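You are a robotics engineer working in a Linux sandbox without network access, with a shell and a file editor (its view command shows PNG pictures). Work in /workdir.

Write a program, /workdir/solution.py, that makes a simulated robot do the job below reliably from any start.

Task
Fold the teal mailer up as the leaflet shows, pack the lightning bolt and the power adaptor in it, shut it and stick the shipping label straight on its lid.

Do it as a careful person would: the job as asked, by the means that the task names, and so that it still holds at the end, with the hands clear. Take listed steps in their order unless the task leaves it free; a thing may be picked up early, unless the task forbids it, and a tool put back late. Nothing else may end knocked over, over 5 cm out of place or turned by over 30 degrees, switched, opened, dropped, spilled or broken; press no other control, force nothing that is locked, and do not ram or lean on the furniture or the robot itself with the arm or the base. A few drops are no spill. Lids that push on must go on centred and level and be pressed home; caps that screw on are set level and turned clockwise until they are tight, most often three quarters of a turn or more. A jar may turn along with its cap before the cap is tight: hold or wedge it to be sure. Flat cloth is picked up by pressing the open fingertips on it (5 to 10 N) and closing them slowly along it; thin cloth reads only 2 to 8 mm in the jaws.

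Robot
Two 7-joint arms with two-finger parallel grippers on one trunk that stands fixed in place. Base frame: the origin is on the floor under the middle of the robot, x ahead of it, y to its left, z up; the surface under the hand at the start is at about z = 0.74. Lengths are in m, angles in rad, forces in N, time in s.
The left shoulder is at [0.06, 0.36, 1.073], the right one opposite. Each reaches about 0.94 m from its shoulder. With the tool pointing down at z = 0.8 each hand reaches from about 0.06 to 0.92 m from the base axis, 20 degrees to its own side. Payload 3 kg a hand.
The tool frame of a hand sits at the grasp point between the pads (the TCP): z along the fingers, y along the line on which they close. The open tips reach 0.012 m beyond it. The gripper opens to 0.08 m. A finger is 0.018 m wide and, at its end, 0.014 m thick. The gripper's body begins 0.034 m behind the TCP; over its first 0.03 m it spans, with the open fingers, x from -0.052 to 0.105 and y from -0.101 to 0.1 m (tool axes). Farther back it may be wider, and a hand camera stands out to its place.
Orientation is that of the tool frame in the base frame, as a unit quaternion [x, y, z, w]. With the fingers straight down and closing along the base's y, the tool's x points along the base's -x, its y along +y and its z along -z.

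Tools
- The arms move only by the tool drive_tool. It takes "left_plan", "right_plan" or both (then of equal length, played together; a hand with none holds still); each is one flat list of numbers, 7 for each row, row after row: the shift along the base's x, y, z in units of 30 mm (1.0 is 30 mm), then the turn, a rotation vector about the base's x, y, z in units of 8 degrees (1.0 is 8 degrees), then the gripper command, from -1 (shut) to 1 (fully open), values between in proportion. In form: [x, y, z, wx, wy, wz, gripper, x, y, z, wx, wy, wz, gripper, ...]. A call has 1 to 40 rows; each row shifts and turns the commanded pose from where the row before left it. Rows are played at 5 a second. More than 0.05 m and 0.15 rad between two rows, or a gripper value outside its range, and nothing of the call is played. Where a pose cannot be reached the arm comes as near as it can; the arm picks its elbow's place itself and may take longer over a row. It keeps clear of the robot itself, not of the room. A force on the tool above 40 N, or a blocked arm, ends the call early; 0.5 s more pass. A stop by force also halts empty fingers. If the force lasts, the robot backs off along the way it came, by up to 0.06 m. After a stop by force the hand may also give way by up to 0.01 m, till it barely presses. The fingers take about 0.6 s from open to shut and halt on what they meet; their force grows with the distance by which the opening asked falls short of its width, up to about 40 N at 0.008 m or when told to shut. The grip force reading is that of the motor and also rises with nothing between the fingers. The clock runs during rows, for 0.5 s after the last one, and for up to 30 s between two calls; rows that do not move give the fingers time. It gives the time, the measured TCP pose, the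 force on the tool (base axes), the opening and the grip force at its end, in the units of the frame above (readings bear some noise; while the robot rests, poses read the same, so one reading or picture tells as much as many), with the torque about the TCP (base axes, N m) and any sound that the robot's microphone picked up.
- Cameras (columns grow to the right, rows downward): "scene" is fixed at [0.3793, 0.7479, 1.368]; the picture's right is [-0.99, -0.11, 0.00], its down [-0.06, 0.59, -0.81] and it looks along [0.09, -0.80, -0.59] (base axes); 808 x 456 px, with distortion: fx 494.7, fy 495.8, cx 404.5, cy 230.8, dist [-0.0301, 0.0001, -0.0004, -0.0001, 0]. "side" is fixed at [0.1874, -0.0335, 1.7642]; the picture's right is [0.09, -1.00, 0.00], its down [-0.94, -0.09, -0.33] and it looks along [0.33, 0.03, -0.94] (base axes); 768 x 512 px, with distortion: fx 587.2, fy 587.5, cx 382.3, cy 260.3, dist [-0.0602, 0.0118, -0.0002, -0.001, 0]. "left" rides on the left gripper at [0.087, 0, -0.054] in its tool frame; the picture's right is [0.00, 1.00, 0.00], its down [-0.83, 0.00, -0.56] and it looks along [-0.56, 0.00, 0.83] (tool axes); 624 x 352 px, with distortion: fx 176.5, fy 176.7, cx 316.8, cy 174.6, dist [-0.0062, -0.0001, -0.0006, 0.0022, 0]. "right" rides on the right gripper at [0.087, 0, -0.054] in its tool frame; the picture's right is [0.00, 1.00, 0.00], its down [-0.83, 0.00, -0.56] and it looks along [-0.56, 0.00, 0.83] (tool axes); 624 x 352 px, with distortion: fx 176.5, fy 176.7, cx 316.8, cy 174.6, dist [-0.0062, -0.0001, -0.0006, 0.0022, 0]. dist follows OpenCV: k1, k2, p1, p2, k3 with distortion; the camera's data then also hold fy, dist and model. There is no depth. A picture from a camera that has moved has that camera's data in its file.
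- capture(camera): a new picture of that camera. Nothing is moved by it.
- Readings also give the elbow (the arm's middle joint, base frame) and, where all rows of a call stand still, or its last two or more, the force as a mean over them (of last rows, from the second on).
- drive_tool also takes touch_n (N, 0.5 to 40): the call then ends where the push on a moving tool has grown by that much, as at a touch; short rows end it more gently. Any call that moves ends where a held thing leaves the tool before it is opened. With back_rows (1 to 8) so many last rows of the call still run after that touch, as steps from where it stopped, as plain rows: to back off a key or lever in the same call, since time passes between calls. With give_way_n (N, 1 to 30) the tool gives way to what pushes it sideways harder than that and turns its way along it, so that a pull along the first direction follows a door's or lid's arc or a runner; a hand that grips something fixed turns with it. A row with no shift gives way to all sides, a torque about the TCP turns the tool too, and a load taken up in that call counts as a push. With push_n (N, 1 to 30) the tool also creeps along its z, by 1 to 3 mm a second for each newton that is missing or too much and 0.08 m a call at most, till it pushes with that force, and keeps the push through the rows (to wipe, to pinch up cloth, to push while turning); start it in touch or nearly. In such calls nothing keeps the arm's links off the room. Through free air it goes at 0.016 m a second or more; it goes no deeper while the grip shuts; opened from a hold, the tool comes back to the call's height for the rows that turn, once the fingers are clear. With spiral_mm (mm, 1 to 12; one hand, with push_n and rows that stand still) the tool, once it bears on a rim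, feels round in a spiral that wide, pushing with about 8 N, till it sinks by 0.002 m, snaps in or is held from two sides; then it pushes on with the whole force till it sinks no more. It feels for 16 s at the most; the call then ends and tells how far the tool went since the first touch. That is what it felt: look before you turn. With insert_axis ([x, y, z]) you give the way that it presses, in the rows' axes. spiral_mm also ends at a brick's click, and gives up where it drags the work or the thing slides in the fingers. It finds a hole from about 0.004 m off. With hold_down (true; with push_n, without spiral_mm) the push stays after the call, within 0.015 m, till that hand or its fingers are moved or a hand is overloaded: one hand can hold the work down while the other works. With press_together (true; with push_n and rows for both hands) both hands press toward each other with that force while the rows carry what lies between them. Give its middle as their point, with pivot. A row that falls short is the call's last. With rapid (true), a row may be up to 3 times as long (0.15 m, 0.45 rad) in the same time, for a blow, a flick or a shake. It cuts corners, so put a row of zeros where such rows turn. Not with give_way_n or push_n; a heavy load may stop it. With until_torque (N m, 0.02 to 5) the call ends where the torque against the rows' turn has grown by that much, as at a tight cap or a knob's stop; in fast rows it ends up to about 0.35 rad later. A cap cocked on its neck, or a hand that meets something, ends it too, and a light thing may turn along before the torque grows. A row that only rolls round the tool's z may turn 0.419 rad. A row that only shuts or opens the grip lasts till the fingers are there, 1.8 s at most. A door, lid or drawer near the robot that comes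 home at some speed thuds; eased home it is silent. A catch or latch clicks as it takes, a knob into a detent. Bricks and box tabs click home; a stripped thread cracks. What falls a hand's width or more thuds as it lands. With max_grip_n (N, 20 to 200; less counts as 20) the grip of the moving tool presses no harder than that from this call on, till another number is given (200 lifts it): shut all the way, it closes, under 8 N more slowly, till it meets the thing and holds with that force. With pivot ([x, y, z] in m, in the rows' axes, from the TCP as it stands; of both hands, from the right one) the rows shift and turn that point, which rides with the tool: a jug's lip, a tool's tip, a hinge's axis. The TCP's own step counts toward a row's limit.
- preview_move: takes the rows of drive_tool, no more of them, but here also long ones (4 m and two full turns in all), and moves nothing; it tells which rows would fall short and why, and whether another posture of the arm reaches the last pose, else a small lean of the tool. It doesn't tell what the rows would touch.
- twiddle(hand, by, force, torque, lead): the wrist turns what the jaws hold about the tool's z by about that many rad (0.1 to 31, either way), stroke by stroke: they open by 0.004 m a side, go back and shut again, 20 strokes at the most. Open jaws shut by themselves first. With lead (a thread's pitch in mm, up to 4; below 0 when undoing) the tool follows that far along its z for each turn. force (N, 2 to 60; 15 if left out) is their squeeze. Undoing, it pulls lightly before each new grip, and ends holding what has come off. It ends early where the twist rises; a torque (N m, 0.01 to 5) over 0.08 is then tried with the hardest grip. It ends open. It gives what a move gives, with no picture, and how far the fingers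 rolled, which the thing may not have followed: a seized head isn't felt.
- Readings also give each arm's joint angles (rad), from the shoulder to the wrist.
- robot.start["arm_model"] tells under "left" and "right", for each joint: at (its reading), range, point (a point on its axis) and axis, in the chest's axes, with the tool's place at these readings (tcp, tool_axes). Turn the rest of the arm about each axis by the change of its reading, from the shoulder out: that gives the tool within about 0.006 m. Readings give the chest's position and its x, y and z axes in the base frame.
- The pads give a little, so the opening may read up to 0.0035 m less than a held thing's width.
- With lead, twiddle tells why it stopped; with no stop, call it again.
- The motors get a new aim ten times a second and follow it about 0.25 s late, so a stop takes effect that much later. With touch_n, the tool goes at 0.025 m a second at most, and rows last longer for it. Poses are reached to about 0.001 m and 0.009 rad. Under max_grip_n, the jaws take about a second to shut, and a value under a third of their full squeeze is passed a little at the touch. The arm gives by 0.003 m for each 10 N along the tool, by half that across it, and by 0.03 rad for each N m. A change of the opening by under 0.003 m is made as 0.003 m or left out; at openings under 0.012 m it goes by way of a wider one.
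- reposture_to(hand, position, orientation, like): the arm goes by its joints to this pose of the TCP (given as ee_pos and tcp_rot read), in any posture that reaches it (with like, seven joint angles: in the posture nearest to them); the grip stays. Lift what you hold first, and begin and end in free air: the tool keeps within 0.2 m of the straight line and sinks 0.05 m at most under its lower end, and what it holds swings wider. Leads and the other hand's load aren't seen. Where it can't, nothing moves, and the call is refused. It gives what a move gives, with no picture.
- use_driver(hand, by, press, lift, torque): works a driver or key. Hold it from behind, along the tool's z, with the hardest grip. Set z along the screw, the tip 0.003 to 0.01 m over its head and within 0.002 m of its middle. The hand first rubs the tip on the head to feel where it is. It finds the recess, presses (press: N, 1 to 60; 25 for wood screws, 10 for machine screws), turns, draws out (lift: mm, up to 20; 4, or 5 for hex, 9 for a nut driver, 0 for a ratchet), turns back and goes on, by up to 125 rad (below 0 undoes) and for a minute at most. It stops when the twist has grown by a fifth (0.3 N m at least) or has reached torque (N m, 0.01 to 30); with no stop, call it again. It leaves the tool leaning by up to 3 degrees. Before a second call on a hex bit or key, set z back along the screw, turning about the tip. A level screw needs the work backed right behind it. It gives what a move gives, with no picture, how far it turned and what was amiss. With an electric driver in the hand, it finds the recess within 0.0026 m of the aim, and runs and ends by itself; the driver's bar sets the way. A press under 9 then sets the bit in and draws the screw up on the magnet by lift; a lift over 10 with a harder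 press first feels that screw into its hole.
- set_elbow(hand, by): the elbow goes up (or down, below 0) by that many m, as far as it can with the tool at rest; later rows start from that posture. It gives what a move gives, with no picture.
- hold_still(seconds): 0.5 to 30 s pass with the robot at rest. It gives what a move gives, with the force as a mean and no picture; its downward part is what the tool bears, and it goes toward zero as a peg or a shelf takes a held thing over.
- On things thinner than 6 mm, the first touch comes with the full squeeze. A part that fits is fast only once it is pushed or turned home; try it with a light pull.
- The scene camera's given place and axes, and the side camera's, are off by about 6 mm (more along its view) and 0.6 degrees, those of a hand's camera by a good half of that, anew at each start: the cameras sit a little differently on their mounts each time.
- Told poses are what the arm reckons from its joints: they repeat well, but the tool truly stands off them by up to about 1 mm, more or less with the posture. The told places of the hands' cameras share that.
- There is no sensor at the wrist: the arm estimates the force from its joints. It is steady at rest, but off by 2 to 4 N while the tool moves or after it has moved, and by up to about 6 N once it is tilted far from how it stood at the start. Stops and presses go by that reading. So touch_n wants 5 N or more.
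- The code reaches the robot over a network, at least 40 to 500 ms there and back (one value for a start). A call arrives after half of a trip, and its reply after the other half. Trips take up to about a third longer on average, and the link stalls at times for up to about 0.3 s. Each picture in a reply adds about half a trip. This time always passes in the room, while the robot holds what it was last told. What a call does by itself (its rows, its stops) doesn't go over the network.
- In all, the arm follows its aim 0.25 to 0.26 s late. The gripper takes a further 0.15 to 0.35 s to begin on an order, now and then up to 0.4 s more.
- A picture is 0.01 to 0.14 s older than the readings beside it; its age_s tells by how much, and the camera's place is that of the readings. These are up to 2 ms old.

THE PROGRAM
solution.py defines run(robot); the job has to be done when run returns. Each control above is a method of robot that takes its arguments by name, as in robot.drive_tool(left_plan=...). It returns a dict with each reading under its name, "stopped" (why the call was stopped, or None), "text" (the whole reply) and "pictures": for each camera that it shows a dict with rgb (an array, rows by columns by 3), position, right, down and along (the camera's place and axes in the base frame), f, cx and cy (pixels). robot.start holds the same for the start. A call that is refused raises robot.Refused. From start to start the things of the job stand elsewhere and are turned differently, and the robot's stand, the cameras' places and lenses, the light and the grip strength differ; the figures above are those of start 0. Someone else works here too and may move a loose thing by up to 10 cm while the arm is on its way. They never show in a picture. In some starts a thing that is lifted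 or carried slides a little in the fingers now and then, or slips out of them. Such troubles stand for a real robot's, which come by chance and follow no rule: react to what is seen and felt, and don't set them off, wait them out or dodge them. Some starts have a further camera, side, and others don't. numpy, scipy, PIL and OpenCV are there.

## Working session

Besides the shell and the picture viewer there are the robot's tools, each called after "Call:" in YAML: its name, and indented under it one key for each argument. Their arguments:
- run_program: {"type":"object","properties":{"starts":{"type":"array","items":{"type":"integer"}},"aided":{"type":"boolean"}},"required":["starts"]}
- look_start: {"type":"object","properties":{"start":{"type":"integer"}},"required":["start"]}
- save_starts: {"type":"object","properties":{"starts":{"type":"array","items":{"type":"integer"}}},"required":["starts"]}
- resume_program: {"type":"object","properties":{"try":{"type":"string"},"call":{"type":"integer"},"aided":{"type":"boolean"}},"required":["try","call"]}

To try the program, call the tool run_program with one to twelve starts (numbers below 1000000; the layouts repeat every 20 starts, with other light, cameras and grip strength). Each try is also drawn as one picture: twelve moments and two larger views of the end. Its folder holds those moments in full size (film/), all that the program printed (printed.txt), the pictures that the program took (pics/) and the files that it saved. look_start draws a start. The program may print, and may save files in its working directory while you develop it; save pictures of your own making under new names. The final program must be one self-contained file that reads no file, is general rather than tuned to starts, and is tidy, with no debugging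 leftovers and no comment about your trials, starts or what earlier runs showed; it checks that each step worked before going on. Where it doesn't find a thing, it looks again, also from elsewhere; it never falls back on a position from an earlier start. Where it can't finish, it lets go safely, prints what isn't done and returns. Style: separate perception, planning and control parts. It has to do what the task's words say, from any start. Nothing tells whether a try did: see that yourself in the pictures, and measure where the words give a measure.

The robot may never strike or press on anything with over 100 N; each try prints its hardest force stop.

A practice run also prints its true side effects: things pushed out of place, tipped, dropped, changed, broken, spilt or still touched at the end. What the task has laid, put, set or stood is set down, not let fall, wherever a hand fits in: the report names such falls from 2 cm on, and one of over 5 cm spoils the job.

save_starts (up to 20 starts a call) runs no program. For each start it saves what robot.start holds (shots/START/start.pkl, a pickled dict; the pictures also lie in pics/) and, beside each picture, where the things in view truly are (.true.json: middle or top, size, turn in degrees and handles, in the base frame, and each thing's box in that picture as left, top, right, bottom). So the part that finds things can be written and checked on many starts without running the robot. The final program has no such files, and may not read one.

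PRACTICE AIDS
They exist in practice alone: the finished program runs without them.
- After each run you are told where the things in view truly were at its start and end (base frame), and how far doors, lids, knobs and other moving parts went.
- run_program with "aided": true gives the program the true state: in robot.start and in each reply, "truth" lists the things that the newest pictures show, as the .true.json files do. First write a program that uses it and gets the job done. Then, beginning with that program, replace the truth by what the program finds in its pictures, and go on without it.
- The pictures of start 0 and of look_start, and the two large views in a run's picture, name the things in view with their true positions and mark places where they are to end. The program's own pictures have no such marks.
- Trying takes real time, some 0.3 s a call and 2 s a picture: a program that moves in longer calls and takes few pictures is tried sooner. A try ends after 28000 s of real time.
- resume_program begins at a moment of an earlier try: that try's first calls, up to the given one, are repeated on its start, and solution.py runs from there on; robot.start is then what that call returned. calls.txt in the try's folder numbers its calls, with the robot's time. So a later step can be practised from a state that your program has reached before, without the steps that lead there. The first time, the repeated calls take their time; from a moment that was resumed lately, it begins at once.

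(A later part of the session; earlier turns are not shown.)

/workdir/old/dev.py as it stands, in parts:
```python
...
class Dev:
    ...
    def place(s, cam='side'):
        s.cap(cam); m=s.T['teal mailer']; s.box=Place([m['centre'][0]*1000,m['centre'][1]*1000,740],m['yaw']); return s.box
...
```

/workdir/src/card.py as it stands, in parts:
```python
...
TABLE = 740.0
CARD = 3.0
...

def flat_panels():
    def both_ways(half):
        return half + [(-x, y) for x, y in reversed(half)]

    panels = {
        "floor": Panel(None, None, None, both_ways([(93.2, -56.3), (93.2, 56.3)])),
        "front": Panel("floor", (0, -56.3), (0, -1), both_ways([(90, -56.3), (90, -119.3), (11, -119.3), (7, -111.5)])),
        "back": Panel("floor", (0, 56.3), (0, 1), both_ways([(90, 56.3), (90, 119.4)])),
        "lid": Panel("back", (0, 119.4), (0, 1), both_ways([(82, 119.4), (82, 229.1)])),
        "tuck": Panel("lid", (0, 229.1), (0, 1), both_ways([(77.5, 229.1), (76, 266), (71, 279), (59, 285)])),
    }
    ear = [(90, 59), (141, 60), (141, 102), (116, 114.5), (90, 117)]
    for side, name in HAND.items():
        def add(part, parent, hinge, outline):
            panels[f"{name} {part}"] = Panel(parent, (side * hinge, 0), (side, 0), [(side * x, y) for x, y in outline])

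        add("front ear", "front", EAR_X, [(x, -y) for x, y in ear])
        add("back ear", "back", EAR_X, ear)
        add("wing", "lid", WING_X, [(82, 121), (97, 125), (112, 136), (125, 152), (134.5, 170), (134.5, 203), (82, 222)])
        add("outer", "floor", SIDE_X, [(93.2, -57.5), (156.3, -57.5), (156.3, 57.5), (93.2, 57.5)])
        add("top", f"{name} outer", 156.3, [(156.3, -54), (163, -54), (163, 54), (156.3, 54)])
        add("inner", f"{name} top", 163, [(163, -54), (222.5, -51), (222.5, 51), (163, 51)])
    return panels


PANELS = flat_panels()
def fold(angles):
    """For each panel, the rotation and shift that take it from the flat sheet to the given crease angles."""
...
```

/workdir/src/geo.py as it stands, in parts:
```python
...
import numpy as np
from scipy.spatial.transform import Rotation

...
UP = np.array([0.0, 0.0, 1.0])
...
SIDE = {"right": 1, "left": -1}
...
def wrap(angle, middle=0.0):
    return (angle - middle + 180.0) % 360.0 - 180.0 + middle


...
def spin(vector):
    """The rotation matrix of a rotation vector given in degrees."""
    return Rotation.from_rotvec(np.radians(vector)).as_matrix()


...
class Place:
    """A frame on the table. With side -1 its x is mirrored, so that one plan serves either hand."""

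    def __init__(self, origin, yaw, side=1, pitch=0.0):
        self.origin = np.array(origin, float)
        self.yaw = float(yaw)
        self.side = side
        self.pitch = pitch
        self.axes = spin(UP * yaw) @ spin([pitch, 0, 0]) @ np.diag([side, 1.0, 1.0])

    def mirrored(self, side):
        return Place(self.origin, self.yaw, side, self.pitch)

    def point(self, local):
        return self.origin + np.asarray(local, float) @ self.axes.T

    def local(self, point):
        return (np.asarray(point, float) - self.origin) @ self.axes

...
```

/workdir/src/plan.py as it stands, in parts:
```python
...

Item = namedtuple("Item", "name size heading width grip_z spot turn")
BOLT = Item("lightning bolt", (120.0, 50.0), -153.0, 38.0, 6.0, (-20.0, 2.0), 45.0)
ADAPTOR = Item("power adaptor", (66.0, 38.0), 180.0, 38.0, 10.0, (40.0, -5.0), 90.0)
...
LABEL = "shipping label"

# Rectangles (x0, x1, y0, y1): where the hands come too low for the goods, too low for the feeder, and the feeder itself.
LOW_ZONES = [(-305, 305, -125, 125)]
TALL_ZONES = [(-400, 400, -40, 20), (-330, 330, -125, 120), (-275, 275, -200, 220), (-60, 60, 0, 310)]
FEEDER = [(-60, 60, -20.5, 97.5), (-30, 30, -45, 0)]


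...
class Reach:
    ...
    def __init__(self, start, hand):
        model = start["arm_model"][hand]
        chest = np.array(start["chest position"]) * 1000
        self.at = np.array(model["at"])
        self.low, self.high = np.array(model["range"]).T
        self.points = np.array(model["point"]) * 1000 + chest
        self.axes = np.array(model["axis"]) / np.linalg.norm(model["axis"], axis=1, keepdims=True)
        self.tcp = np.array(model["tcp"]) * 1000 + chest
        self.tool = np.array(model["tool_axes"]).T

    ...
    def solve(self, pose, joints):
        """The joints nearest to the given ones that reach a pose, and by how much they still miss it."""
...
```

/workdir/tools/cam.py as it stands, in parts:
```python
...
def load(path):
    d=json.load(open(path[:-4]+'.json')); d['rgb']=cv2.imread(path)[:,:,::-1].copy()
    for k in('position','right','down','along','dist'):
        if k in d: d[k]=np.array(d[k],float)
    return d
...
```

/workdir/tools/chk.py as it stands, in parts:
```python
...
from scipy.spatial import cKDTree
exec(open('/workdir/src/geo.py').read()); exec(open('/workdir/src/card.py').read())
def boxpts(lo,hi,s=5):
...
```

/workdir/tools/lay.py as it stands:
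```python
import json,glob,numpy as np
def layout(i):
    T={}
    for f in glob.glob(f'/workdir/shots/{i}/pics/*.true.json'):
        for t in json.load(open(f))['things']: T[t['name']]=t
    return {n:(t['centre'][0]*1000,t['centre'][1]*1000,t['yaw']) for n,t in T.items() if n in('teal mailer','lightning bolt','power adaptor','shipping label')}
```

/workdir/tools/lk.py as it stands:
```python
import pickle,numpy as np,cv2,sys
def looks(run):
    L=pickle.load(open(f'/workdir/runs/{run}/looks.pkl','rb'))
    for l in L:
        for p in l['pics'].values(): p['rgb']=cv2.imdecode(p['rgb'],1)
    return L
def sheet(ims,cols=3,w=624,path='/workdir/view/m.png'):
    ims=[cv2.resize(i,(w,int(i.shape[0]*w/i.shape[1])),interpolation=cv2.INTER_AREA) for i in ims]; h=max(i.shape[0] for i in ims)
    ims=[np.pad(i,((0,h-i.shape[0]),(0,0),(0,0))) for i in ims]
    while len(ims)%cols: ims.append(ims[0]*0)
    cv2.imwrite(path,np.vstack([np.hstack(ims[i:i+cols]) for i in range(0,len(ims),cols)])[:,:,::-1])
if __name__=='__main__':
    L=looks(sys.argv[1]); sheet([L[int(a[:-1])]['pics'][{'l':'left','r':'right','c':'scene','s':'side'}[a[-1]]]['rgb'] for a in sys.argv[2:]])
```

View /workdir/view/m.png

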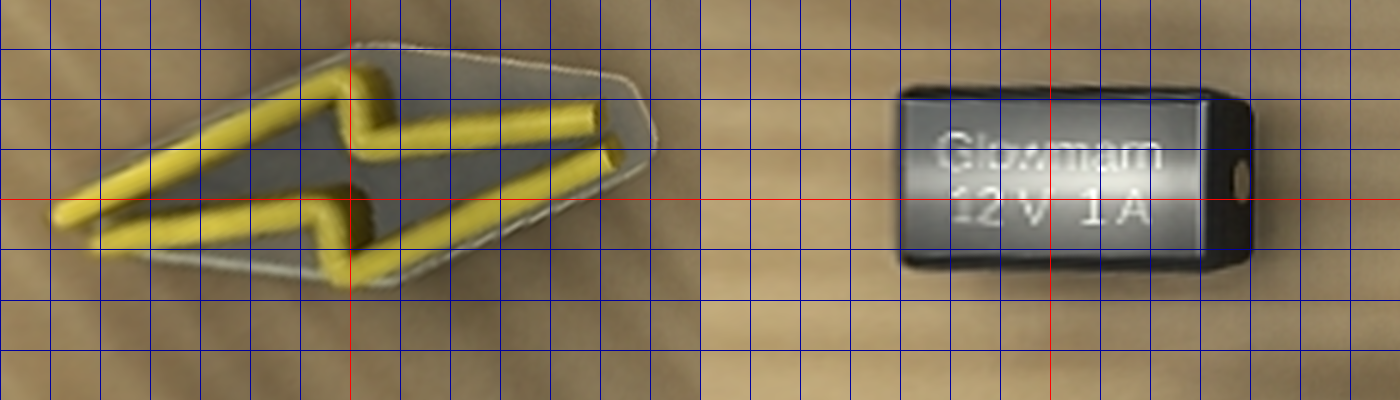

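```bash
cd /workdir; mkdir -p old/v69 && cp src/*.py old/v69/; python3 - <<'E'
s=open('src/geo.py').read()
s=s.replace('''    def __init__(self, origin, yaw, side=1, pitch=0.0):
        self.origin = np.array(origin, float)
        self.yaw = float(yaw)
        self.side = side
        self.pitch = pitch
        self.axes = spin(UP * yaw) @ spin([pitch, 0, 0]) @ np.diag([side, 1.0, 1.0])

    def mirrored(self, side):
        return Place(self.origin, self.yaw, side, self.pitch)
''','''    def __init__(self, origin, yaw, side=1, pitch=0.0, roll=0.0):
        self.origin = np.array(origin, float)
        self.yaw, self.side, self.pitch, self.roll = float(yaw), side, pitch, roll
        self.axes = Rotation.from_euler("ZXY", [yaw, pitch, roll], degrees=True).as_matrix() @ np.diag([side, 1.0, 1.0])

    def mirrored(self, side):
        return Place(self.origin, self.yaw, side, self.pitch, self.roll)
''')
s=s.replace('''    return Rotation.from_rotvec(np.radians(vector)).as_matrix()''','''    return cv2.Rodrigues(np.radians(np.asarray(vector, float)))[0]''')
open('src/geo.py','w').write(s)
E
cat > src/see.py <<'E'

# ======================================================================================
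# Perception: models of the things are fitted to the outlines in the hands' pictures.
# A thing's state is a dict of x, y, z, yaw, pitch and roll, and for the mailer its creases.
# ======================================================================================

WOOD = np.array([170.0, 140.0, 102.0])   # every picture is balanced so that the table has this colour


def excess(a, b):
    return (a - b) / (a + b + 20)


# For each colour, the test that its pixels pass and a level that falls at its edges.
COLOURS = {
    "teal": lambda r, g, b: (excess(g, r) > 0.12, g - r),
    "yellow": lambda r, g, b: ((excess(g, b) > 0.33) & (excess(g, r) > -0.14), g - 1.5 * b),
    "grey": lambda r, g, b: ((abs(excess(r, b)) < 0.1) & (abs(excess(g, r)) < 0.08), -abs(r - b)),
    "white": lambda r, g, b: ((b > 165) & (r > 165), b),
    "wood": lambda r, g, b: ((abs(excess(r, g) - 0.09) < 0.05) & (abs(excess(r, b) - 0.24) < 0.08) & (r > 70), r - b),
}


def place_of(state):
    return Place((state["x"], state["y"], state["z"]), state["yaw"], 1, state.get("pitch", 0.0), state.get("roll", 0.0))


def state_of(place):
    return dict(zip("xyz", place.origin), yaw=place.yaw, pitch=place.pitch, roll=place.roll)


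def signed_area(polygon):
    x, y = np.asarray(polygon, float).T[:2]
    return (x @ np.roll(y, -1) - y @ np.roll(x, -1)) / 2


def level_face(outline, z):
    """An outline at a height, anticlockwise from above."""
    face = np.array([(x, y, z) for x, y in outline], float)
    return face if signed_area(face) > 0 else face[::-1]


def prism(outline, low, high):
    top, foot = level_face(outline, high), level_face(outline, low)
    return [top] + [np.array([top[i], top[i - 1], foot[i - 1], foot[i]]) for i in range(len(top))]


def rectangle(x0, x1, y0, y1):
    return [(x0, y0), (x1, y0), (x1, y1), (x0, y1)]


class Shape:
    """Faces of one colour, each anticlockwise from outside. A mailer's faces ride on its panels."""

    def __init__(self, colour, faces, panels=None):
        self.colour, self.faces, self.panels = colour, faces, panels
        self.rings = np.split(np.arange(sum(map(len, faces))), np.cumsum([len(face) for face in faces])[:-1])

    def corners(self, state):
        faces = self.faces
        if self.panels:
            placed = fold(state)
            faces = [face @ placed[name][0].T + placed[name][1] for name, face in zip(self.panels, faces)]
        return place_of(state).point(np.vstack(faces))


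def bolt_faces():
    """Two zigzags of tube, each the other turned half round."""
    faces, line = [], np.array([(-55.0, -6.0), (0.5, 19.5), (4.0, 6.2), (50.0, 12.6)])
    for a, b in [*zip(line, line[1:]), *zip(-line, -line[1:])]:
        across = np.array([a[1] - b[1], b[0] - a[0]]) * 2.8 / np.linalg.norm(b - a)
        faces += prism([a - across, b - across, b + across, a + across], 10.0, 16.0)
    return faces


SHAPES = {
    MAILER: Shape("teal", [level_face(panel.outline, z)[::way] for z, way in ((CARD, 1), (0, -1)) for panel in PANELS.values()],
                  2 * list(PANELS)),
    BOLT.name: Shape("yellow", bolt_faces()),
    ADAPTOR.name: Shape("grey", prism(rectangle(-32.5, 32.5, -18.5, 18.5), 1.0, 21.0)),
    LABEL: Shape("white", [level_face(rectangle(-30, 30, -45, 45), 0.0)]),
    "feeder": Shape("grey", prism(rectangle(*FEEDER[0]), -FEEDER_HEIGHT, 0.0)),
}


class View:
    """One picture. `mount` is how far its camera sits off its told place: a shift and a turn in its own axes."""

    def __init__(self, picture, mount):
        self.mount = mount
        self.position = np.array(picture["position"]) * 1000
        self.axes = np.array([picture["right"], picture["down"], picture["along"]])
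        self.focal = np.array([picture["f"], picture.get("fy", picture["f"])])
        self.centre = np.array([picture["cx"], picture["cy"]])
        self.distortion = np.array(picture.get("dist", [0.0] * 5), float)
        rgb = np.asarray(picture["rgb"], np.float32)
        r, g, b = rgb.transpose(2, 0, 1)
        wood = (r > 90) & (0.72 * r < g) & (g < 0.92 * r) & (0.48 * r < b) & (b < 0.72 * r)
        self.rgb = rgb * (WOOD / np.median(rgb[wood], axis=0)).astype(np.float32) if wood.sum() > 2000 else rgb
        self.size = np.array(r.shape[::-1])
        self.layers = {}

    def layer(self, colour):
        """The pixels of a colour, with specks and print closed, and its level."""
        if colour not in self.layers:
            mask, level = COLOURS[colour](*self.rgb.transpose(2, 0, 1))
            self.layers[colour] = cv2.morphologyEx(mask.astype(np.float32), cv2.MORPH_CLOSE, np.ones((3, 3))), level
        return self.layers[colour]

    def mounted(self):
        return self.position + self.mount[:3] @ self.axes, spin(self.mount[3:]) @ self.axes

    def project(self, points):
        position, axes = self.mounted()
        seen = (points - position) @ axes.T
        x, y = (seen[:, :2] / np.maximum(seen[:, 2:], 5.0)).T
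        k1, k2, p1, p2, k3 = self.distortion
        r = x * x + y * y
        near = np.minimum(r, 6.0)
        swell, fade = 1 + near * (k1 + near * (k2 + near * k3)), near / np.maximum(r, 1e-9)
        bent = np.c_[x * swell + fade * (2 * p1 * x * y + p2 * (r + 2 * x * x)),
                     y * swell + fade * (p1 * (r + 2 * y * y) + 2 * p2 * x * y)]
        return bent * self.focal + self.centre

    def ground(self, pixels, z):
        """Where the rays through pixels meet the level z; far off for those that never do."""
        position, axes = self.mounted()
        flat = cv2.undistortPoints(((pixels - self.centre) / self.focal)[:, None], np.eye(3), self.distortion)[:, 0]
        rays = np.c_[flat, np.ones(len(flat))] @ axes
        return position + rays * ((z - position[2]) / np.minimum(rays[:, 2:], -1e-3))

    def shows(self, colour, points):
        return sample(self.layer(colour)[0], self.project(points)) > 0.5

    def silhouette(self, shape, corners):
        """The pixels that a shape covers, and those of its faces that are turned to the camera."""
        pixels, cover = self.project(corners), np.zeros(self.size[::-1], np.uint8)
        rings = [ring for ring in shape.rings if signed_area(pixels[ring]) < 0]
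        for ring in rings:
            cv2.fillPoly(cover, [np.round(pixels[ring] * 16).astype(np.int32)], 1, shift=4)
        return cover, rings


def sample(image, pixels):
    """An image's values at an array of pixel positions; zero outside it."""
    return map_coordinates(image, np.moveaxis(pixels[..., ::-1], -1, 0), order=1)


class Outline:
    """Points along a shape's outline in one view, each with the nearest edge of its colour across that outline."""

    def __init__(self, view, shape, corners, reach):
        self.view = view
        cover, rings = view.silhouette(shape, corners)
        sides = np.array([(a, b) for ring in rings for a, b in zip(ring, np.roll(ring, -1))], int).reshape(-1, 2)
        pixels = view.project(corners)
        counts = np.clip(np.linalg.norm(pixels[sides[:, 0]] - pixels[sides[:, 1]], axis=1) / 3, 1, 30).astype(int)
        self.ends = np.repeat(sides, counts, axis=0)
        self.parts = np.array([(i + 0.5) / count for count in counts for i in range(count)])[:, None]
        points = self.points(corners)
        along = self.points(corners, 0.01) - points
        normals = np.c_[-along[:, 1], along[:, 0]] / (np.linalg.norm(along, axis=1, keepdims=True) + 1e-9)
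        cover = cover.astype(np.float32)
        keep = (sample(cover, points + 2.5 * normals) < 0.3) & (sample(cover, points - normals) > 0.5)
        keep &= ((points > 4) & (points < view.size - 5)).all(axis=1)
        self.ends, self.parts, self.normals, points = self.ends[keep], self.parts[keep], normals[keep], points[keep]

        steps = np.arange(-reach - 3, reach + 3.1, 0.5)
        mask, level = (sample(image, points[:, None] + steps[:, None] * self.normals[:, None]) for image in view.layer(shape.colour))
        leaving = (mask[:, 3:-9] - mask[:, 9:-3]) * (1 - 0.5 * (steps[6:-6] / reach) ** 2)
        window = leaving.argmax(axis=1)[:, None] + np.arange(1, 11)
        fall = np.maximum(np.take_along_axis(level[:, :-1] - level[:, 1:], window, axis=1), 0) ** 2 + 1e-6
        self.edges = points + self.normals * ((steps[window] + 0.25) * fall).sum(axis=1, keepdims=True) / fall.sum(axis=1, keepdims=True)
        self.found = leaving.max(axis=1) > 0.3

    def points(self, corners, further=0.0):
        start, end = corners[self.ends[:, 0]], corners[self.ends[:, 1]]
        return self.view.project(start + (end - start) * (self.parts + further))

    def misses(self, corners):
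        """How many pixels each point lies off its edge."""
        return ((self.points(corners) - self.edges) * self.normals).sum(axis=1)[self.found]


def overlap(shape, state, views):
    """How many more of the pixels that a shape covers have its colour than have not."""
    corners = shape.corners(state)
    return sum((2 * view.layer(shape.colour)[0][view.silhouette(shape, corners)[0] > 0] - 1).sum() for view in views)


def search(shape, state, spreads, views):
    """A rough fit: changes one value at a time, by ever smaller steps, while the overlap grows."""
    best = overlap(shape, state, views)
    for scale in (1.0, 0.5, 0.25, 0.12):
        for _ in range(6):
            before = best
            for name, spread in spreads.items():
                for way in (scale, -scale):
                    trial = {**state, name: state.get(name, 0.0) + way * spread}
                    score = overlap(shape, trial, views)
                    if score > best:
                        best, state = score, trial
            if best == before:
                break
    return state


def refine(shape, state, spreads, views, mounts=()):
    """A fine fit to the edges, which also adjusts the given cameras' mounts.

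    `spreads` tells which values are free and how far they may be off. The result's "support"
    is the share of the outline that lies on an edge."""
    state = {**dict.fromkeys(spreads, 0.0), **state}
    knobs = [(state, name, spread, state[name]) for name, spread in spreads.items()]
    knobs += [(mount, i, spread, 0.0) for mount in mounts for i, spread in enumerate([3.0] * 3 + [0.3] * 3)]

    def misses():
        corners = shape.corners(state)
        return np.concatenate([outline.misses(corners) for outline in outlines])

    for reach, tolerance in ((8, 4.0), (5, 2.0), (3, 1.0), (3, 0.6), (3, 0.6)):
        outlines = [Outline(view, shape, shape.corners(state), reach) for view in views]
        miss, slopes = misses(), []
        for values, key, spread, _ in knobs:
            values[key] += 0.01 * spread
            slopes.append((misses() - miss) / 0.01)
            values[key] -= 0.01 * spread
        slopes, change = np.array(slopes).T, np.zeros(len(knobs))
        strayed = np.array([(values[key] - first) / spread for values, key, spread, first in knobs])
        for _ in range(4):
            weighted = slopes.T / (1 + ((miss + slopes @ change) / tolerance) ** 2) ** 2 * 0.3
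            change = -np.linalg.solve(weighted @ slopes + np.eye(len(knobs)), weighted @ miss + strayed)
        for (values, key, spread, _), amount in zip(knobs, change):
            values[key] += amount * spread
    state["support"] = (abs(misses()) < 1.2).sum() / max(20, sum(len(outline.found) for outline in outlines))
    return state


def track(shape, guesses, spreads, views):
    """The best fit near any of the guessed states."""
    fits = [refine(shape, guess, spreads, views) for guess in guesses]
    if max(fit["support"] for fit in fits) < 0.8:
        fits += [refine(shape, search(shape, guess, spreads, views), spreads, views) for guess in guesses]
    return max(fits, key=lambda fit: fit["support"])


def discover(shape, state, views):
    """Looks for a thing at every patch of its colour and about its size that lies within the arms' reach."""
    middle = shape.corners({**state, "x": 0.0, "y": 0.0, "yaw": 0.0}).mean(axis=0)
    fits, tried = [{**state, "support": 0.0}], []
    for view in views:
        count, labels, stats, _ = cv2.connectedComponentsWithStats(view.layer(shape.colour)[0].astype(np.uint8))
        for label in np.flatnonzero(stats[1:, cv2.CC_STAT_AREA] > 25) + 1:
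            centre = np.median(view.ground(np.argwhere(labels == label)[::3, ::-1], middle[2]), axis=0)
            if not (100 < centre[0] < 1000 and abs(centre[1]) < 750) or any(np.linalg.norm(centre - old) < 15 for old in tried):
                continue
            turns = [{**state, "yaw": yaw, **dict(zip("xy", centre - spin(UP * yaw) @ middle))} for yaw in range(-180, 180, 15)]
            size = view.silhouette(shape, shape.corners(turns[0]))[0].sum()
            if 0.25 * size < stats[label, cv2.CC_STAT_AREA] < 2.5 * size:
                tried.append(centre)
                best = max(turns, key=lambda turn: overlap(shape, turn, views))
                spreads = {"x": 20.0, "y": 20.0, "yaw": 15.0}
                fits.append(refine(shape, search(shape, best, spreads, views), spreads, views))
    return max(fits, key=lambda fit: fit["support"])
E
sed -i 's/^from scipy.spatial.transform/from scipy.ndimage import map_coordinates\nfrom scipy.spatial.transform/' src/geo.py
python3 - <<'E'
s=open('/workdir/src/plan.py').read()
a=s.index('Item = namedtuple'); b=s.index('# Rectangles (x0')
items=s[a:b]; s=s[:a]+s[b:]
s=s.replace('''# Rectangles (x0, x1, y0, y1): where the hands come too low for the goods, too low for the feeder, and the feeder itself.''','''# Rectangles (x0, x1, y0, y1): where the hands come too low for the goods, and too low for the feeder.''').replace('FEEDER = [(-60, 60, -20.5, 97.5), (-30, 30, -45, 0)]\n','')
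open('/workdir/src/plan.py','w').write(s)
c=open('/workdir/src/card.py').read()
c+='''

# The other things. An item is gripped at `heading`, and goes to `spot` in the box, turned by `turn`.
'''+items.rstrip('\n')+'''
MAILER = "teal mailer"
FEEDER = [(-60, 60, -20.5, 97.5), (-30, 30, -45, 0)]   # its body and the label's free end, in the label's frame
FEEDER_HEIGHT = 75.0

'''
open('/workdir/src/card.py','w').write(c)
E
cat > tools/vis.py <<'E'
import sys,pickle,glob,time
sys.path.insert(0,'/workdir/tools')
from lk import looks,sheet
from lay import layout
for f in('geo','card','see'): exec(open(f'/workdir/src/{f}.py').read())
np.set_printoptions(precision=1,suppress=True,linewidth=200)
NAMES={'front wall':'front','back wall':'back','lid':'lid','tuck flap':'tuck'}
for _s in('left','right'): NAMES.update({f'{_s} front ear':f'{_s} front ear',f'{_s} back ear':f'{_s} back ear',f'{_s} outer wall':f'{_s} outer',f'{_s} wall top':f'{_s} top',f'{_s} inner wall':f'{_s} inner',f'{_s} lid wing':f'{_s} wing'})
def tstate(T,n):
    t=T[n]; s=dict(x=t['centre'][0]*1000,y=t['centre'][1]*1000,z=815. if n==LABEL else TABLE,yaw=t['yaw'])
    if n==MAILER: s.update({v:T[k]['now'] for k,v in NAMES.items() if k in T})
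    return s
def err(s,t,half=False):
    d=wrap(s['yaw']-t['yaw']); d=(d+90)%180-90 if half else d
    return f"({s['x']-t['x']:4.1f},{s['y']-t['y']:4.1f},{d:4.1f}|{s['support']:.2f})"
def overlay(view,shape,state,zoom=3,size=(624,440)):
    c=shape.corners(state); o=Outline(view,shape,c,3); P=o.points(c); im=np.clip(view.rgb,0,255).astype(np.uint8)
    if not len(P): return cv2.resize(im,size)
    lo,hi=P.min(0)-8,P.max(0)+8; zoom=min(np.array(size)/(hi-lo)); m=(lo+hi)/2; A=np.array([[zoom,0,size[0]/2-zoom*m[0]],[0,zoom,size[1]/2-zoom*m[1]]])
    im=cv2.warpAffine(im,A,size,flags=cv2.INTER_CUBIC); ok=np.zeros(len(P),bool); ok[o.found]=abs(o.misses(c))<1.2
    for p,k in zip(P,ok): cv2.circle(im,tuple(np.round(A@[*p,1]).astype(int)),2,(255,0,255) if k else (255,0,0),-1)
    return im
E
cat > /tmp/a.py <<'E'
exec(open('/workdir/tools/vis.py').read())
for run in sorted(glob.glob('runs/069*')):
    run=run[5:]; L=looks(run); st=pickle.load(open(f'shots/{run.split("start")[1]}/start.pkl','rb')); M={h:np.zeros(6) for h in SIDE}
    V=[View(L[0]['pics'][h],M[h]) for h in SIDE]; T=L[0]['truth']; t0=time.time()
    s=discover(SHAPES[MAILER],{'z':TABLE},V); out=run[4:]+' '+err(s,tstate(T,MAILER))
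    A=V+[View(L[1]['pics'][h],M[h]) for h in SIDE]+[View(st['pictures'][h],M[h]) for h in SIDE]
    s=refine(SHAPES[MAILER],s,dict(x=20,y=20,yaw=5),A,M.values()); out+=' cal'+err(s,tstate(T,MAILER))
    for n,z in((BOLT.name,TABLE),(ADAPTOR.name,TABLE),(LABEL,815)):
        s=discover(SHAPES[n],{'z':z},V); out+=' '+n[:1]+(err(s,tstate(T,n),True) if 'x' in s else 'none')
    print(out,f'{time.time()-t0:.1f}s',M['left'],M['right'])
E
python3 /tmp/a.py
```

```text
start0 (-17.8,-107.4,-120.7|0.08) cal(-18.8,-105.2,-119.2|0.08) l(-3.7,-6.1, 2.6|0.56) p(-1.9,-2.9,-8.9|0.43) s( 1.3,-2.5,-0.6|0.48) 1.0s [-0.6  1.9  1.3  0.2  0.   0. ] [ 1.  -0.6 -0.  -0.  -0.1  0. ]
start10 (53.6,-56.8,108.2|0.10) cal(52.9,-54.3,108.1|0.09) l( 0.2,-5.0, 0.7|0.65) p(-4.7,-1.9,-0.4|0.50) s(-7.1, 4.3, 0.2|0.66) 0.9s [ 0.3 -1.4 -0.3 -0.1 -0.  -0. ] [-0.9  0.1  0.2  0.   0.1  0. ]
start12 (-3.1,-2.2, 0.0|0.83) cal(-1.0,-0.3,-0.4|0.99) l(-0.8,-1.7,-1.8|0.66) p( 9.0,-1.6,-9.4|0.46) s(-1.1,-0.6,-0.5|1.00) 0.9s [ 0.4  1.6 -1.9  0.2 -0.3 -0.4] [-0.2 -0.8  3.8  0.1 -0.1  0.4]
start16 (67.7,51.1,-113.6|0.09) cal(65.7,52.9,-112.4|0.09) l( 0.6,-1.7, 2.1|0.50) p( 3.7,-9.1,-21.9|0.31) s(-2.3,-3.9,-0.6|0.55) 1.2s [-0.5 -0.4 -0.1 -0.   0.1  0. ] [ 0.7  0.2 -0.2  0.  -0.1 -0. ]
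start17 (17.9,72.8,-106.1|0.14) cal(16.8,73.1,-106.1|0.12) l( 0.0,-3.1, 0.2|0.83) p( 5.3, 3.3, 2.8|0.58) s( 1.2,-0.8,-0.9|1.00) 1.2s [ 0.7  0.7  0.3  0.1 -0.  -0. ] [ 0.2 -0.7  0.2 -0.1 -0.   0. ]
start19 (-3.3,-2.4, 0.2|0.80) cal(-0.5,-1.2, 0.4|0.97) l(-3.5,-2.9, 0.1|0.69) p(-0.7,-2.7, 1.1|0.61) s(-0.3,-0.8,-0.5|1.00) 0.9s [ 1.2  1.7  2.5 -0.1 -0.3 -0.1] [ 1.   1.3  4.  -0.  -0.1  0.1]
start2 (-3.7,-0.8, 0.1|0.73) cal(-0.9,-0.3, 0.1|0.98) l(-2.8,-3.6,-0.5|0.79) p(-0.3,-2.5, 0.4|0.70) s( 0.2,-0.5,-0.6|1.00) 0.8s [ 3.6  2.5  1.2  0.2 -0.2  0.1] [ 0.1  0.7  3.7  0.  -0.  -0.1]
start5 (35.1,-64.3,107.0|0.14) cal(34.1,-65.4,107.0|0.12) l(-1.4,-5.2, 1.0|0.54) p( 1.5,-3.3, 6.0|0.59) s( 1.1, 0.9, 1.0|0.53) 0.9s [-0.3  0.2 -0.8 -0.   0.   0. ] [ 0.2 -0.9 -0.4 -0.1 -0.   0. ]
```

```bash
cd /workdir; python3 - <<'E'
s=open('src/see.py').read()
a=s.index('def discover')
s=s[:a]+'''def discover(shape, state, views):
    """Looks for a thing at every patch of its colour and about its size that lies within the arms' reach."""
    def middle(mask):
        return view.ground(np.argwhere(mask)[::3, ::-1], state["z"])[:, :2].mean(axis=0)

    def centred(yaw):
        guess = {**state, "x": centre[0], "y": centre[1], "yaw": yaw}
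        for _ in range(2):
            cover = view.silhouette(shape, shape.corners(guess))[0]
            if cover.any():
                guess.update(zip("xy", (guess["x"], guess["y"]) + centre - middle(cover)))
        return guess

    fits, tried, spreads = [{**state, "support": 0.0}], [], {"x": 20.0, "y": 20.0, "yaw": 15.0}
    for view in views:
        _, labels, stats, _ = cv2.connectedComponentsWithStats(view.layer(shape.colour)[0].astype(np.uint8))
        for label in np.flatnonzero(stats[1:, cv2.CC_STAT_AREA] > 25) + 1:
            centre = middle(labels == label)
            if not (100 < centre[0] < 1000 and abs(centre[1]) < 750) or any(np.linalg.norm(centre - old) < 10 for old in tried):
                continue
            if 0.25 < stats[label, cv2.CC_STAT_AREA] / (1 + view.silhouette(shape, shape.corners(centred(0)))[0].sum()) < 2.5:
                tried.append(centre)
                turns = sorted(map(centred, range(-180, 180, 15)), key=lambda turn: -overlap(shape, turn, views))
                fits += [refine(shape, search(shape, turn, spreads, views), spreads, views) for turn in turns[:3]]
    return max(fits, key=lambda fit: fit["support"])
'''
open('src/see.py','w').write(s)
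E
python3 /tmp/a.py
```

```text
start0 ( 1.8,-9.4,-0.7|0.59) cal(-1.2,-1.2,-0.4|0.99) l(-3.9,-3.1,-2.0|0.62) p(-1.7,-4.3,-0.3|0.48) s( 0.4,-0.7,-0.3|1.00) 3.6s [-0.   3.4  6.5  0.1 -0.1 -0.1] [ 3.  -2.1 -3.8  0.1 -0.3  0.2]
start10 ( 0.2, 3.4,-1.4|0.43) cal(-0.3, 2.0,-0.3|0.96) l(-0.7,-1.8, 0.6|0.84) p(-0.9,-1.5,-0.6|0.68) s(-2.4, 1.9,-0.2|0.99) 2.4s [ 0.6 -0.3 -2.8 -0.2 -0.3 -0.3] [-1.2  2.8 -1.3  0.4  0.3  0.3]
start12 (-3.1,-2.2, 0.0|0.83) cal(-1.0,-0.3,-0.4|0.99) l(-0.8,-1.9,-1.8|0.70) p(10.8,-0.1,-8.1|0.44) s(-1.1,-0.6,-0.5|1.00) 2.6s [ 0.4  1.6 -1.9  0.2 -0.3 -0.4] [-0.2 -0.8  3.8  0.1 -0.1  0.4]
start16 ( 0.6,-7.6,-0.4|0.61) cal(-0.5,-0.8,-0.2|0.98) l(-3.1,-2.9, 1.2|0.75) p(-2.9,-3.8,-0.3|0.46) s(-1.1, 0.5,-0.3|1.00) 2.5s [-0.   0.1 -4.1 -0.1  0.1  0.3] [ 5.2 -1.6 -2.   0.3 -0.1  0.2]
start17 ( 0.9, 0.6,-0.3|0.96) cal( 0.8, 1.4,-0.1|0.95) l(-1.3,-2.7, 0.4|0.83) p( 4.2, 3.9, 0.7|0.58) s( 0.8, 0.9,-0.9|0.98) 3.0s [-0.6  0.8 -0.6 -0.  -0.3 -0. ] [ 1.5 -1.7 -0.   0.   0.   0.1]
start19 (-3.3,-2.4, 0.2|0.80) cal(-0.5,-1.2, 0.4|0.97) l(-3.2,-3.0, 0.4|0.69) p(-0.7,-2.6, 1.1|0.63) s(-0.5,-0.8,-0.5|1.00) 2.3s [ 1.2  1.7  2.5 -0.1 -0.3 -0.1] [ 1.   1.3  4.  -0.  -0.1  0.1]
start2 (-3.7,-0.8, 0.1|0.73) cal(-0.9,-0.3, 0.1|0.98) l(-2.9,-3.7,-0.5|0.79) p(-0.3,-2.5, 0.4|0.70) s( 0.2,-0.5,-0.6|1.00) 2.6s [ 3.6  2.5  1.2  0.2 -0.2  0.1] [ 0.1  0.7  3.7  0.  -0.  -0.1]
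start5 ( 0.7,-1.4, 0.9|0.91) cal(-0.2,-1.2, 0.5|0.98) l(-2.5,-4.2, 0.5|0.60) p( 2.3,-2.8, 4.1|0.50) s(-2.2, 0.6,-0.2|0.59) 2.1s [ 2.2  0.6 -3.3  0.2  0.2 -0.3] [ 2.  -2.2 -0.7 -0.1  0.1  0.2]
```

```bash
cd /workdir; cat >> tools/vis.py <<'E'
def calib(run):
    L=looks(run); st=pickle.load(open(f'/workdir/shots/{int(run.split("start")[1])%20}/start.pkl','rb')); M={h:np.zeros(6) for h in SIDE}
    V=[View(L[0]['pics'][h],M[h]) for h in SIDE]
    A=V+[View(L[1]['pics'][h],M[h]) for h in SIDE]+[View(st['pictures'][h],M[h]) for h in SIDE]
    s=refine(SHAPES[MAILER],tstate(L[0]['truth'],MAILER),dict(x=20,y=20,yaw=5),A,M.values()); s=refine(SHAPES[MAILER],s,dict(x=20,y=20,yaw=5),A,M.values())
    return L,M,A,s
E
cat > /tmp/b.py <<'E'
exec(open('/workdir/tools/vis.py').read())
ims=[]
for run in('069_start19','069_start12'):
    L,M,A,s=calib(run); T=L[0]['truth']
    if run=='069_start19': ims+=[overlay(A[0],SHAPES[MAILER],s),overlay(A[2],SHAPES[MAILER],s)]
    ims+=[overlay(A[0],SHAPES[n],tstate(T,n)) for n in(BOLT.name,ADAPTOR.name)]
    if run=='069_start19': ims+=[overlay(View(L[i]['pics']['left'],M['left']),SHAPES[n],tstate(L[i]['truth'],n)) for i,n in((18,BOLT.name),(22,ADAPTOR.name))]
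sheet(ims,4,480)
E
python3 /tmp/b.py
```

```text
(no output)
```

View /workdir/view/m.png

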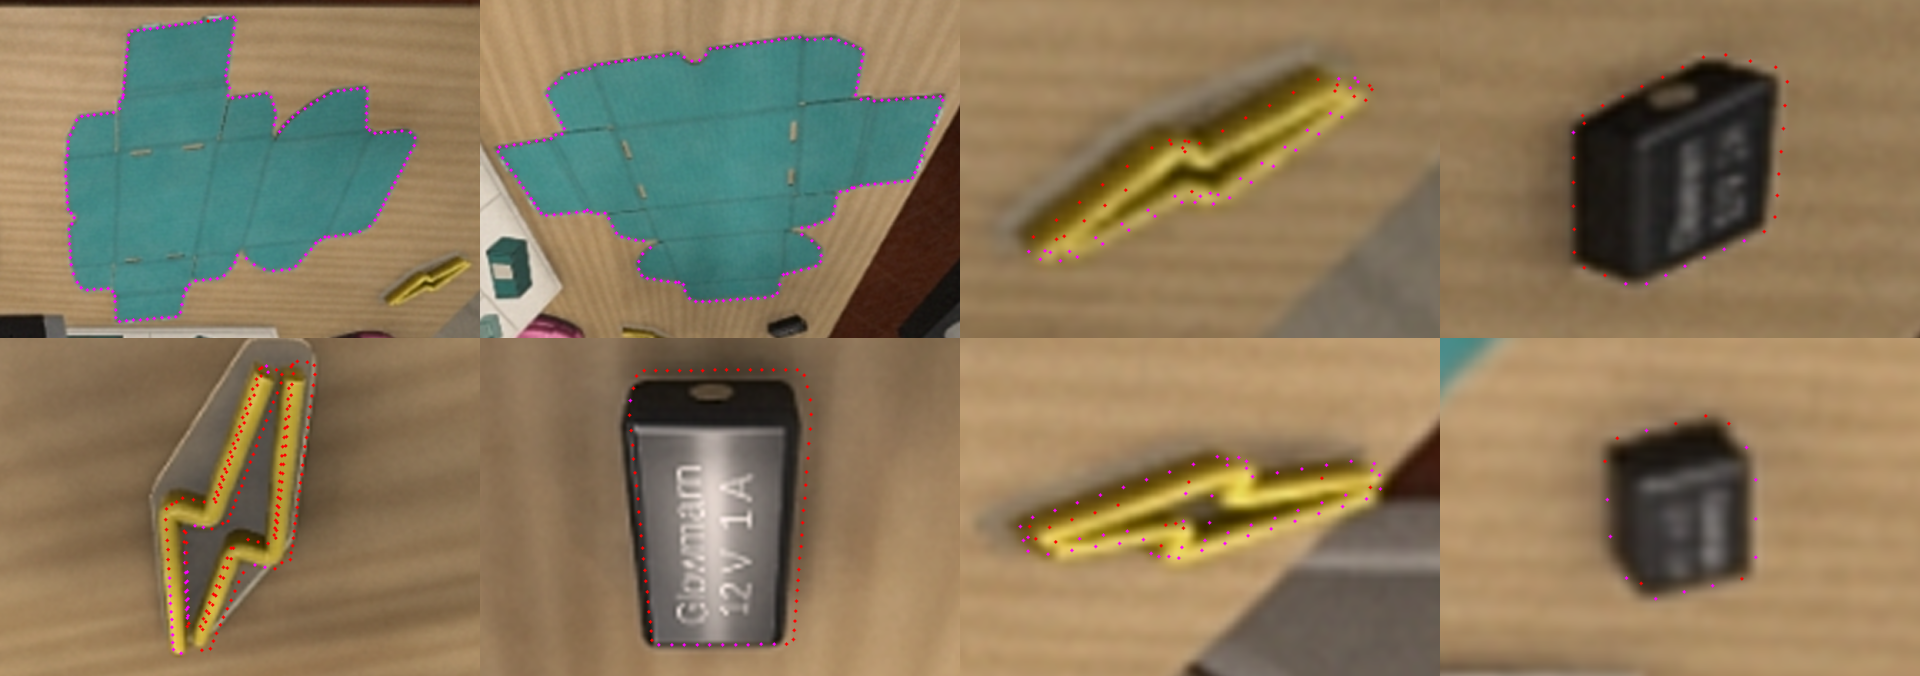

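```bash
cd /workdir; python3 - <<'E'
s=open('src/see.py').read()
s=s.replace('''((abs(excess(r, b)) < 0.1) & (abs(excess(g, r)) < 0.08), -abs(r - b))''','''((abs(r - b) < 0.08 * (r + b) + 14) & (abs(g - r) < 0.06 * (g + r) + 9), -g)''')
s=s.replace("a + across], 10.0, 16.0)","a + across], 5.0, 16.0)")
s=s.replace('''prism(rectangle(-32.5, 32.5, -18.5, 18.5), 1.0, 21.0))''','''prism(both_ways([(30, -18.8), (32.7, -16), (32.7, 16), (30, 18.8)]), 1.3, 20.7))''')
open('src/see.py','w').write(s)
c=open('src/card.py').read()
c=c.replace('''def flat_panels():
    def both_ways(half):
        return half + [(-x, y) for x, y in reversed(half)]

''','''def both_ways(half):
    return half + [(-x, y) for x, y in reversed(half)]


def flat_panels():
''')
open('src/card.py','w').write(c)
t=open('tools/vis.py').read()
t=t.replace('''    s=refine(SHAPES[MAILER],tstate''','''    if low:
        k=[i for i,l in enumerate(L) if l['tag']=='hover'][:1]; A+=[View(L[i]['pics'][h],M[h]) for i in k for h in SIDE]
    s=refine(SHAPES[MAILER],tstate''').replace('def calib(run):','def calib(run,low=True):')
open('tools/vis.py','w').write(t)
E
cat > /tmp/b.py <<'E'
exec(open('/workdir/tools/vis.py').read())
for run in sorted(glob.glob('runs/069*')):
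  run=run[5:]
  for low in(0,1):
    L,M,A,s=calib(run,low); T=L[0]['truth']; out=f'{run[9:]} {low} '+err(s,tstate(T,MAILER))
    for n in(BOLT.name,ADAPTOR.name):
        if low: out+=' far'+n[0]+err(refine(SHAPES[n],tstate(T,n),dict(x=20,y=20,yaw=15),A[:2]),tstate(T,n))
    for l in L:
        if l['tag'].startswith('item'):
            n=l['tag'][5:]; t=tstate(l['truth'],n); out+=' '+n[0]+err(track(SHAPES[n],[t],dict(x=20,y=20,yaw=15),[View(l['pics']['left'],M['left'])]),t)
        if l['tag'] in('label high','label near'):
            n=LABEL; t=tstate(l['truth'],n); out+=' '+n[0]+err(track(SHAPES[n],[t],dict(x=20,y=20,yaw=15),[View(l['pics']['right'],M['right'])]),t)
    print(out,M['left'])
E
python3 /tmp/b.py
```

```text
0 0 (-1.2,-1.2,-0.4|0.99) p(-0.8,-2.2,-0.5|0.80) [-0.   3.4  6.5  0.1 -0.1 -0.1]
0 1 (-1.2,-0.9,-0.3|0.95) farl(-0.5, 0.8,-0.9|0.78) farp(-0.6,-1.9, 1.2|0.99) p(-0.1,-2.7,-0.5|0.78) [ 0.4  4.3  7.2 -0.1 -0.1 -0. ]
10 0 (-0.3, 2.0,-0.3|0.96) [ 0.6 -0.3 -2.8 -0.2 -0.3 -0.3]
10 1 (-0.3, 2.0,-0.3|0.96) farl(-0.4,-0.2, 1.3|0.80) farp(-0.5,-0.6,-0.2|0.94) [ 0.6 -0.3 -2.8 -0.2 -0.3 -0.3]
12 0 (-1.0,-0.3,-0.4|0.99) [ 0.4  1.6 -1.9  0.2 -0.3 -0.4]
12 1 (-1.1,-0.4,-0.4|0.96) farl( 1.3, 1.5, 0.3|0.77) farp( 1.4,-1.1, 0.9|0.77) [-0.5  0.9 -2.2  0.3 -0.4 -0.4]
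16 0 (-0.5,-0.8,-0.2|0.98) l(-3.7,-2.1, 0.6|0.91) [-0.   0.1 -4.1 -0.1  0.1  0.3]
16 1 (-0.4,-0.3,-0.2|0.95) farl(-1.4,-1.1, 0.9|0.74) farp(-1.8,-0.5,-0.0|0.94) l(-2.6,-1.1, 1.2|0.89) [ 0.6 -1.7 -3.6  0.   0.1  0.4]
17 0 ( 0.8, 1.4,-0.1|0.95) l(-0.5,-0.8, 1.2|0.78) p( 2.2,-1.2, 0.4|0.77) [-0.6  0.8 -0.6 -0.  -0.3 -0. ]
17 1 ( 0.8, 1.2,-0.1|0.94) farl( 0.2, 0.4, 0.3|0.76) farp( 1.5,-1.9, 0.2|1.00) l(-0.7,-0.4, 1.4|0.78) p( 1.9,-1.1, 0.5|0.76) [-0.7  0.2 -0.5  0.  -0.3  0. ]
19 0 (-0.5,-1.2, 0.4|0.97) p( 0.8,-0.9, 0.5|0.93) l(-1.1,-1.7, 0.6|0.91) p(-2.2,-2.2,-0.3|0.94) s(-0.7,-0.8, 0.2|1.00) s(-1.4,-0.9, 0.3|0.99) [ 1.2  1.7  2.5 -0.1 -0.3 -0.1]
19 1 (-1.3,-0.8, 0.4|0.95) farl(-1.8,-0.9, 0.8|0.83) farp( 0.1,-1.6, 0.2|0.95) p(-0.5,-0.5, 0.8|0.74) l(-2.1,-0.5, 0.7|0.84) p(-1.6,-1.3,-0.6|0.89) s(-1.3,-0.0, 0.2|1.00) s(-2.0,-0.2, 0.3|0.99) [ 2.5  0.4  3.1 -0.1 -0.2 -0.1]
2 0 (-0.9,-0.3, 0.1|0.98) l(-1.0,-0.4, 0.6|0.82) p(-1.2,-0.9, 0.4|0.92) [ 3.6  2.5  1.2  0.2 -0.2  0.1]
2 1 (-0.9,-0.5, 0.0|0.94) farl(-1.3,-0.1, 0.2|0.75) farp(-0.2,-2.5, 0.3|0.89) l(-1.0,-0.2, 0.7|0.82) p(-0.9,-0.9, 0.4|0.79) [ 3.9  2.   1.5  0.3 -0.2  0.1]
5 0 (-0.2,-1.2, 0.5|0.98) [ 2.2  0.6 -3.3  0.2  0.2 -0.3]
5 1 (-0.4,-1.9, 0.4|0.95) farl(-0.1,-3.0, 1.0|0.60) farp(-1.9,-3.0, 1.5|0.93) [ 2.2  2.4 -2.7  0.   0.2 -0.4]
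```

```bash
cd /workdir; cat > /tmp/b.py <<'E'
exec(open('/workdir/tools/vis.py').read())
P=[]
for run in sorted(glob.glob('runs/069*')):
    L,M,A,s=calib(run[5:],1); B=place_of(s)
    for v in A:
        o=Outline(v,SHAPES[MAILER],SHAPES[MAILER].corners(s),4); G=v.ground(o.edges[o.found],743); d=np.linalg.norm(G-v.position,axis=1); P.append(B.local(G)[d<480,:2])
P=np.vstack(P); P[:,0]=abs(P[:,0]); print(len(P))
for n,p in PANELS.items():
    if n.startswith('left'): continue
    O=level_face(p.outline,0)[:,:2]; 
    for a,b in zip(O,np.roll(O,-1,0)):
        if a[0]<0 and b[0]<0: continue
        l=np.linalg.norm(b-a); e=(b-a)/l; t=(P-a)@e/l; d=(P-a)@[e[1],-e[0]]; k=(t>0)&(t<1)&(abs(d)<3.5)
        if k.sum()>60: print(n,a,b,k.sum(),*[f'{np.median(d[k&(t>u)&(t<u+.2)]):.1f}' if (k&(t>u)&(t<u+.2)).sum()>6 else '-' for u in(0,.2,.4,.6,.8)])
E
python3 /tmp/b.py
```

```text
8894
front [  -7.  -111.5] [   7.  -111.5] 78 - - -2.1 -2.3 -1.3
front [   7.  -111.5] [  11.  -119.3] 96 - -0.9 -0.7 -0.3 -
front [  11.  -119.3] [  90.  -119.3] 1009 -0.2 -0.1 -0.1 -0.1 -0.2
front [  90.  -119.3] [ 90.  -56.3] 90 1.6 - - - -
back [ 90.  119.4] [-90.  119.4] 61 2.1 - - - -
lid [ 82.  119.4] [ 82.  229.1] 107 0.8 - - - 0.7
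tuck [ 77.5 229.1] [ 76. 266.] 191 0.0 -0.1 0.2 0.6 0.6
tuck [ 59. 285.] [-59. 285.] 231 -0.2 -0.2 -0.2 - -
right front ear [  90. -117.] [ 116.  -114.5] 303 0.4 0.4 0.6 0.7 0.8
right front ear [ 116.  -114.5] [ 141. -102.] 317 0.8 0.7 0.3 0.1 -0.2
right front ear [ 141. -102.] [141. -60.] 494 0.3 0.6 0.4 0.4 -0.3
right back ear [141.  60.] [141. 102.] 676 -0.0 0.2 0.2 0.2 0.0
right back ear [141. 102.] [116.  114.5] 314 -0.9 -0.5 -0.2 -0.0 0.2
right back ear [116.  114.5] [ 90. 117.] 294 0.1 0.0 -0.0 -0.2 -0.2
right wing [ 82. 121.] [ 97. 125.] 128 -0.1 0.8 0.4 -0.4 -0.3
right wing [ 97. 125.] [112. 136.] 241 -0.3 -0.0 0.2 0.0 -0.3
right wing [112. 136.] [125. 152.] 205 -0.2 -0.2 -0.1 0.0 -0.2
right wing [125. 152.] [134.5 170. ] 159 0.1 0.5 1.0 1.0 1.1
right wing [134.5 170. ] [134.5 203. ] 217 0.5 0.5 0.7 0.7 0.7
right wing [134.5 203. ] [ 82. 222.] 364 0.0 0.0 -0.1 -0.1 0.1
right outer [ 93.2 -57.5] [156.3 -57.5] 210 - - - -0.0 0.2
right outer [156.3 -57.5] [156.3  57.5] 233 2.8 - - - 1.6
right outer [156.3  57.5] [93.2 57.5] 208 -0.1 -0.5 - - -
right top [156.3 -54. ] [163. -54.] 75 - - -0.2 - -
right top [163. -54.] [163.  54.] 206 1.4 - - - 1.1
right top [163.  54.] [156.3  54. ] 98 -0.6 - -0.5 -0.5 0.5
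right top [156.3  54. ] [156.3 -54. ] 96 -3.0 - - - -3.3
right inner [163. -54.] [222.5 -51. ] 791 -0.3 -0.2 -0.2 -0.1 -0.1
right inner [222.5 -51. ] [222.5  51. ] 1236 0.9 1.1 0.1 1.1 0.8
right inner [222.5  51. ] [163.  51.] 889 -0.4 0.2 0.7 1.2 1.8
right inner [163.  51.] [163. -54.] 95 0.9 - - - -1.4
```

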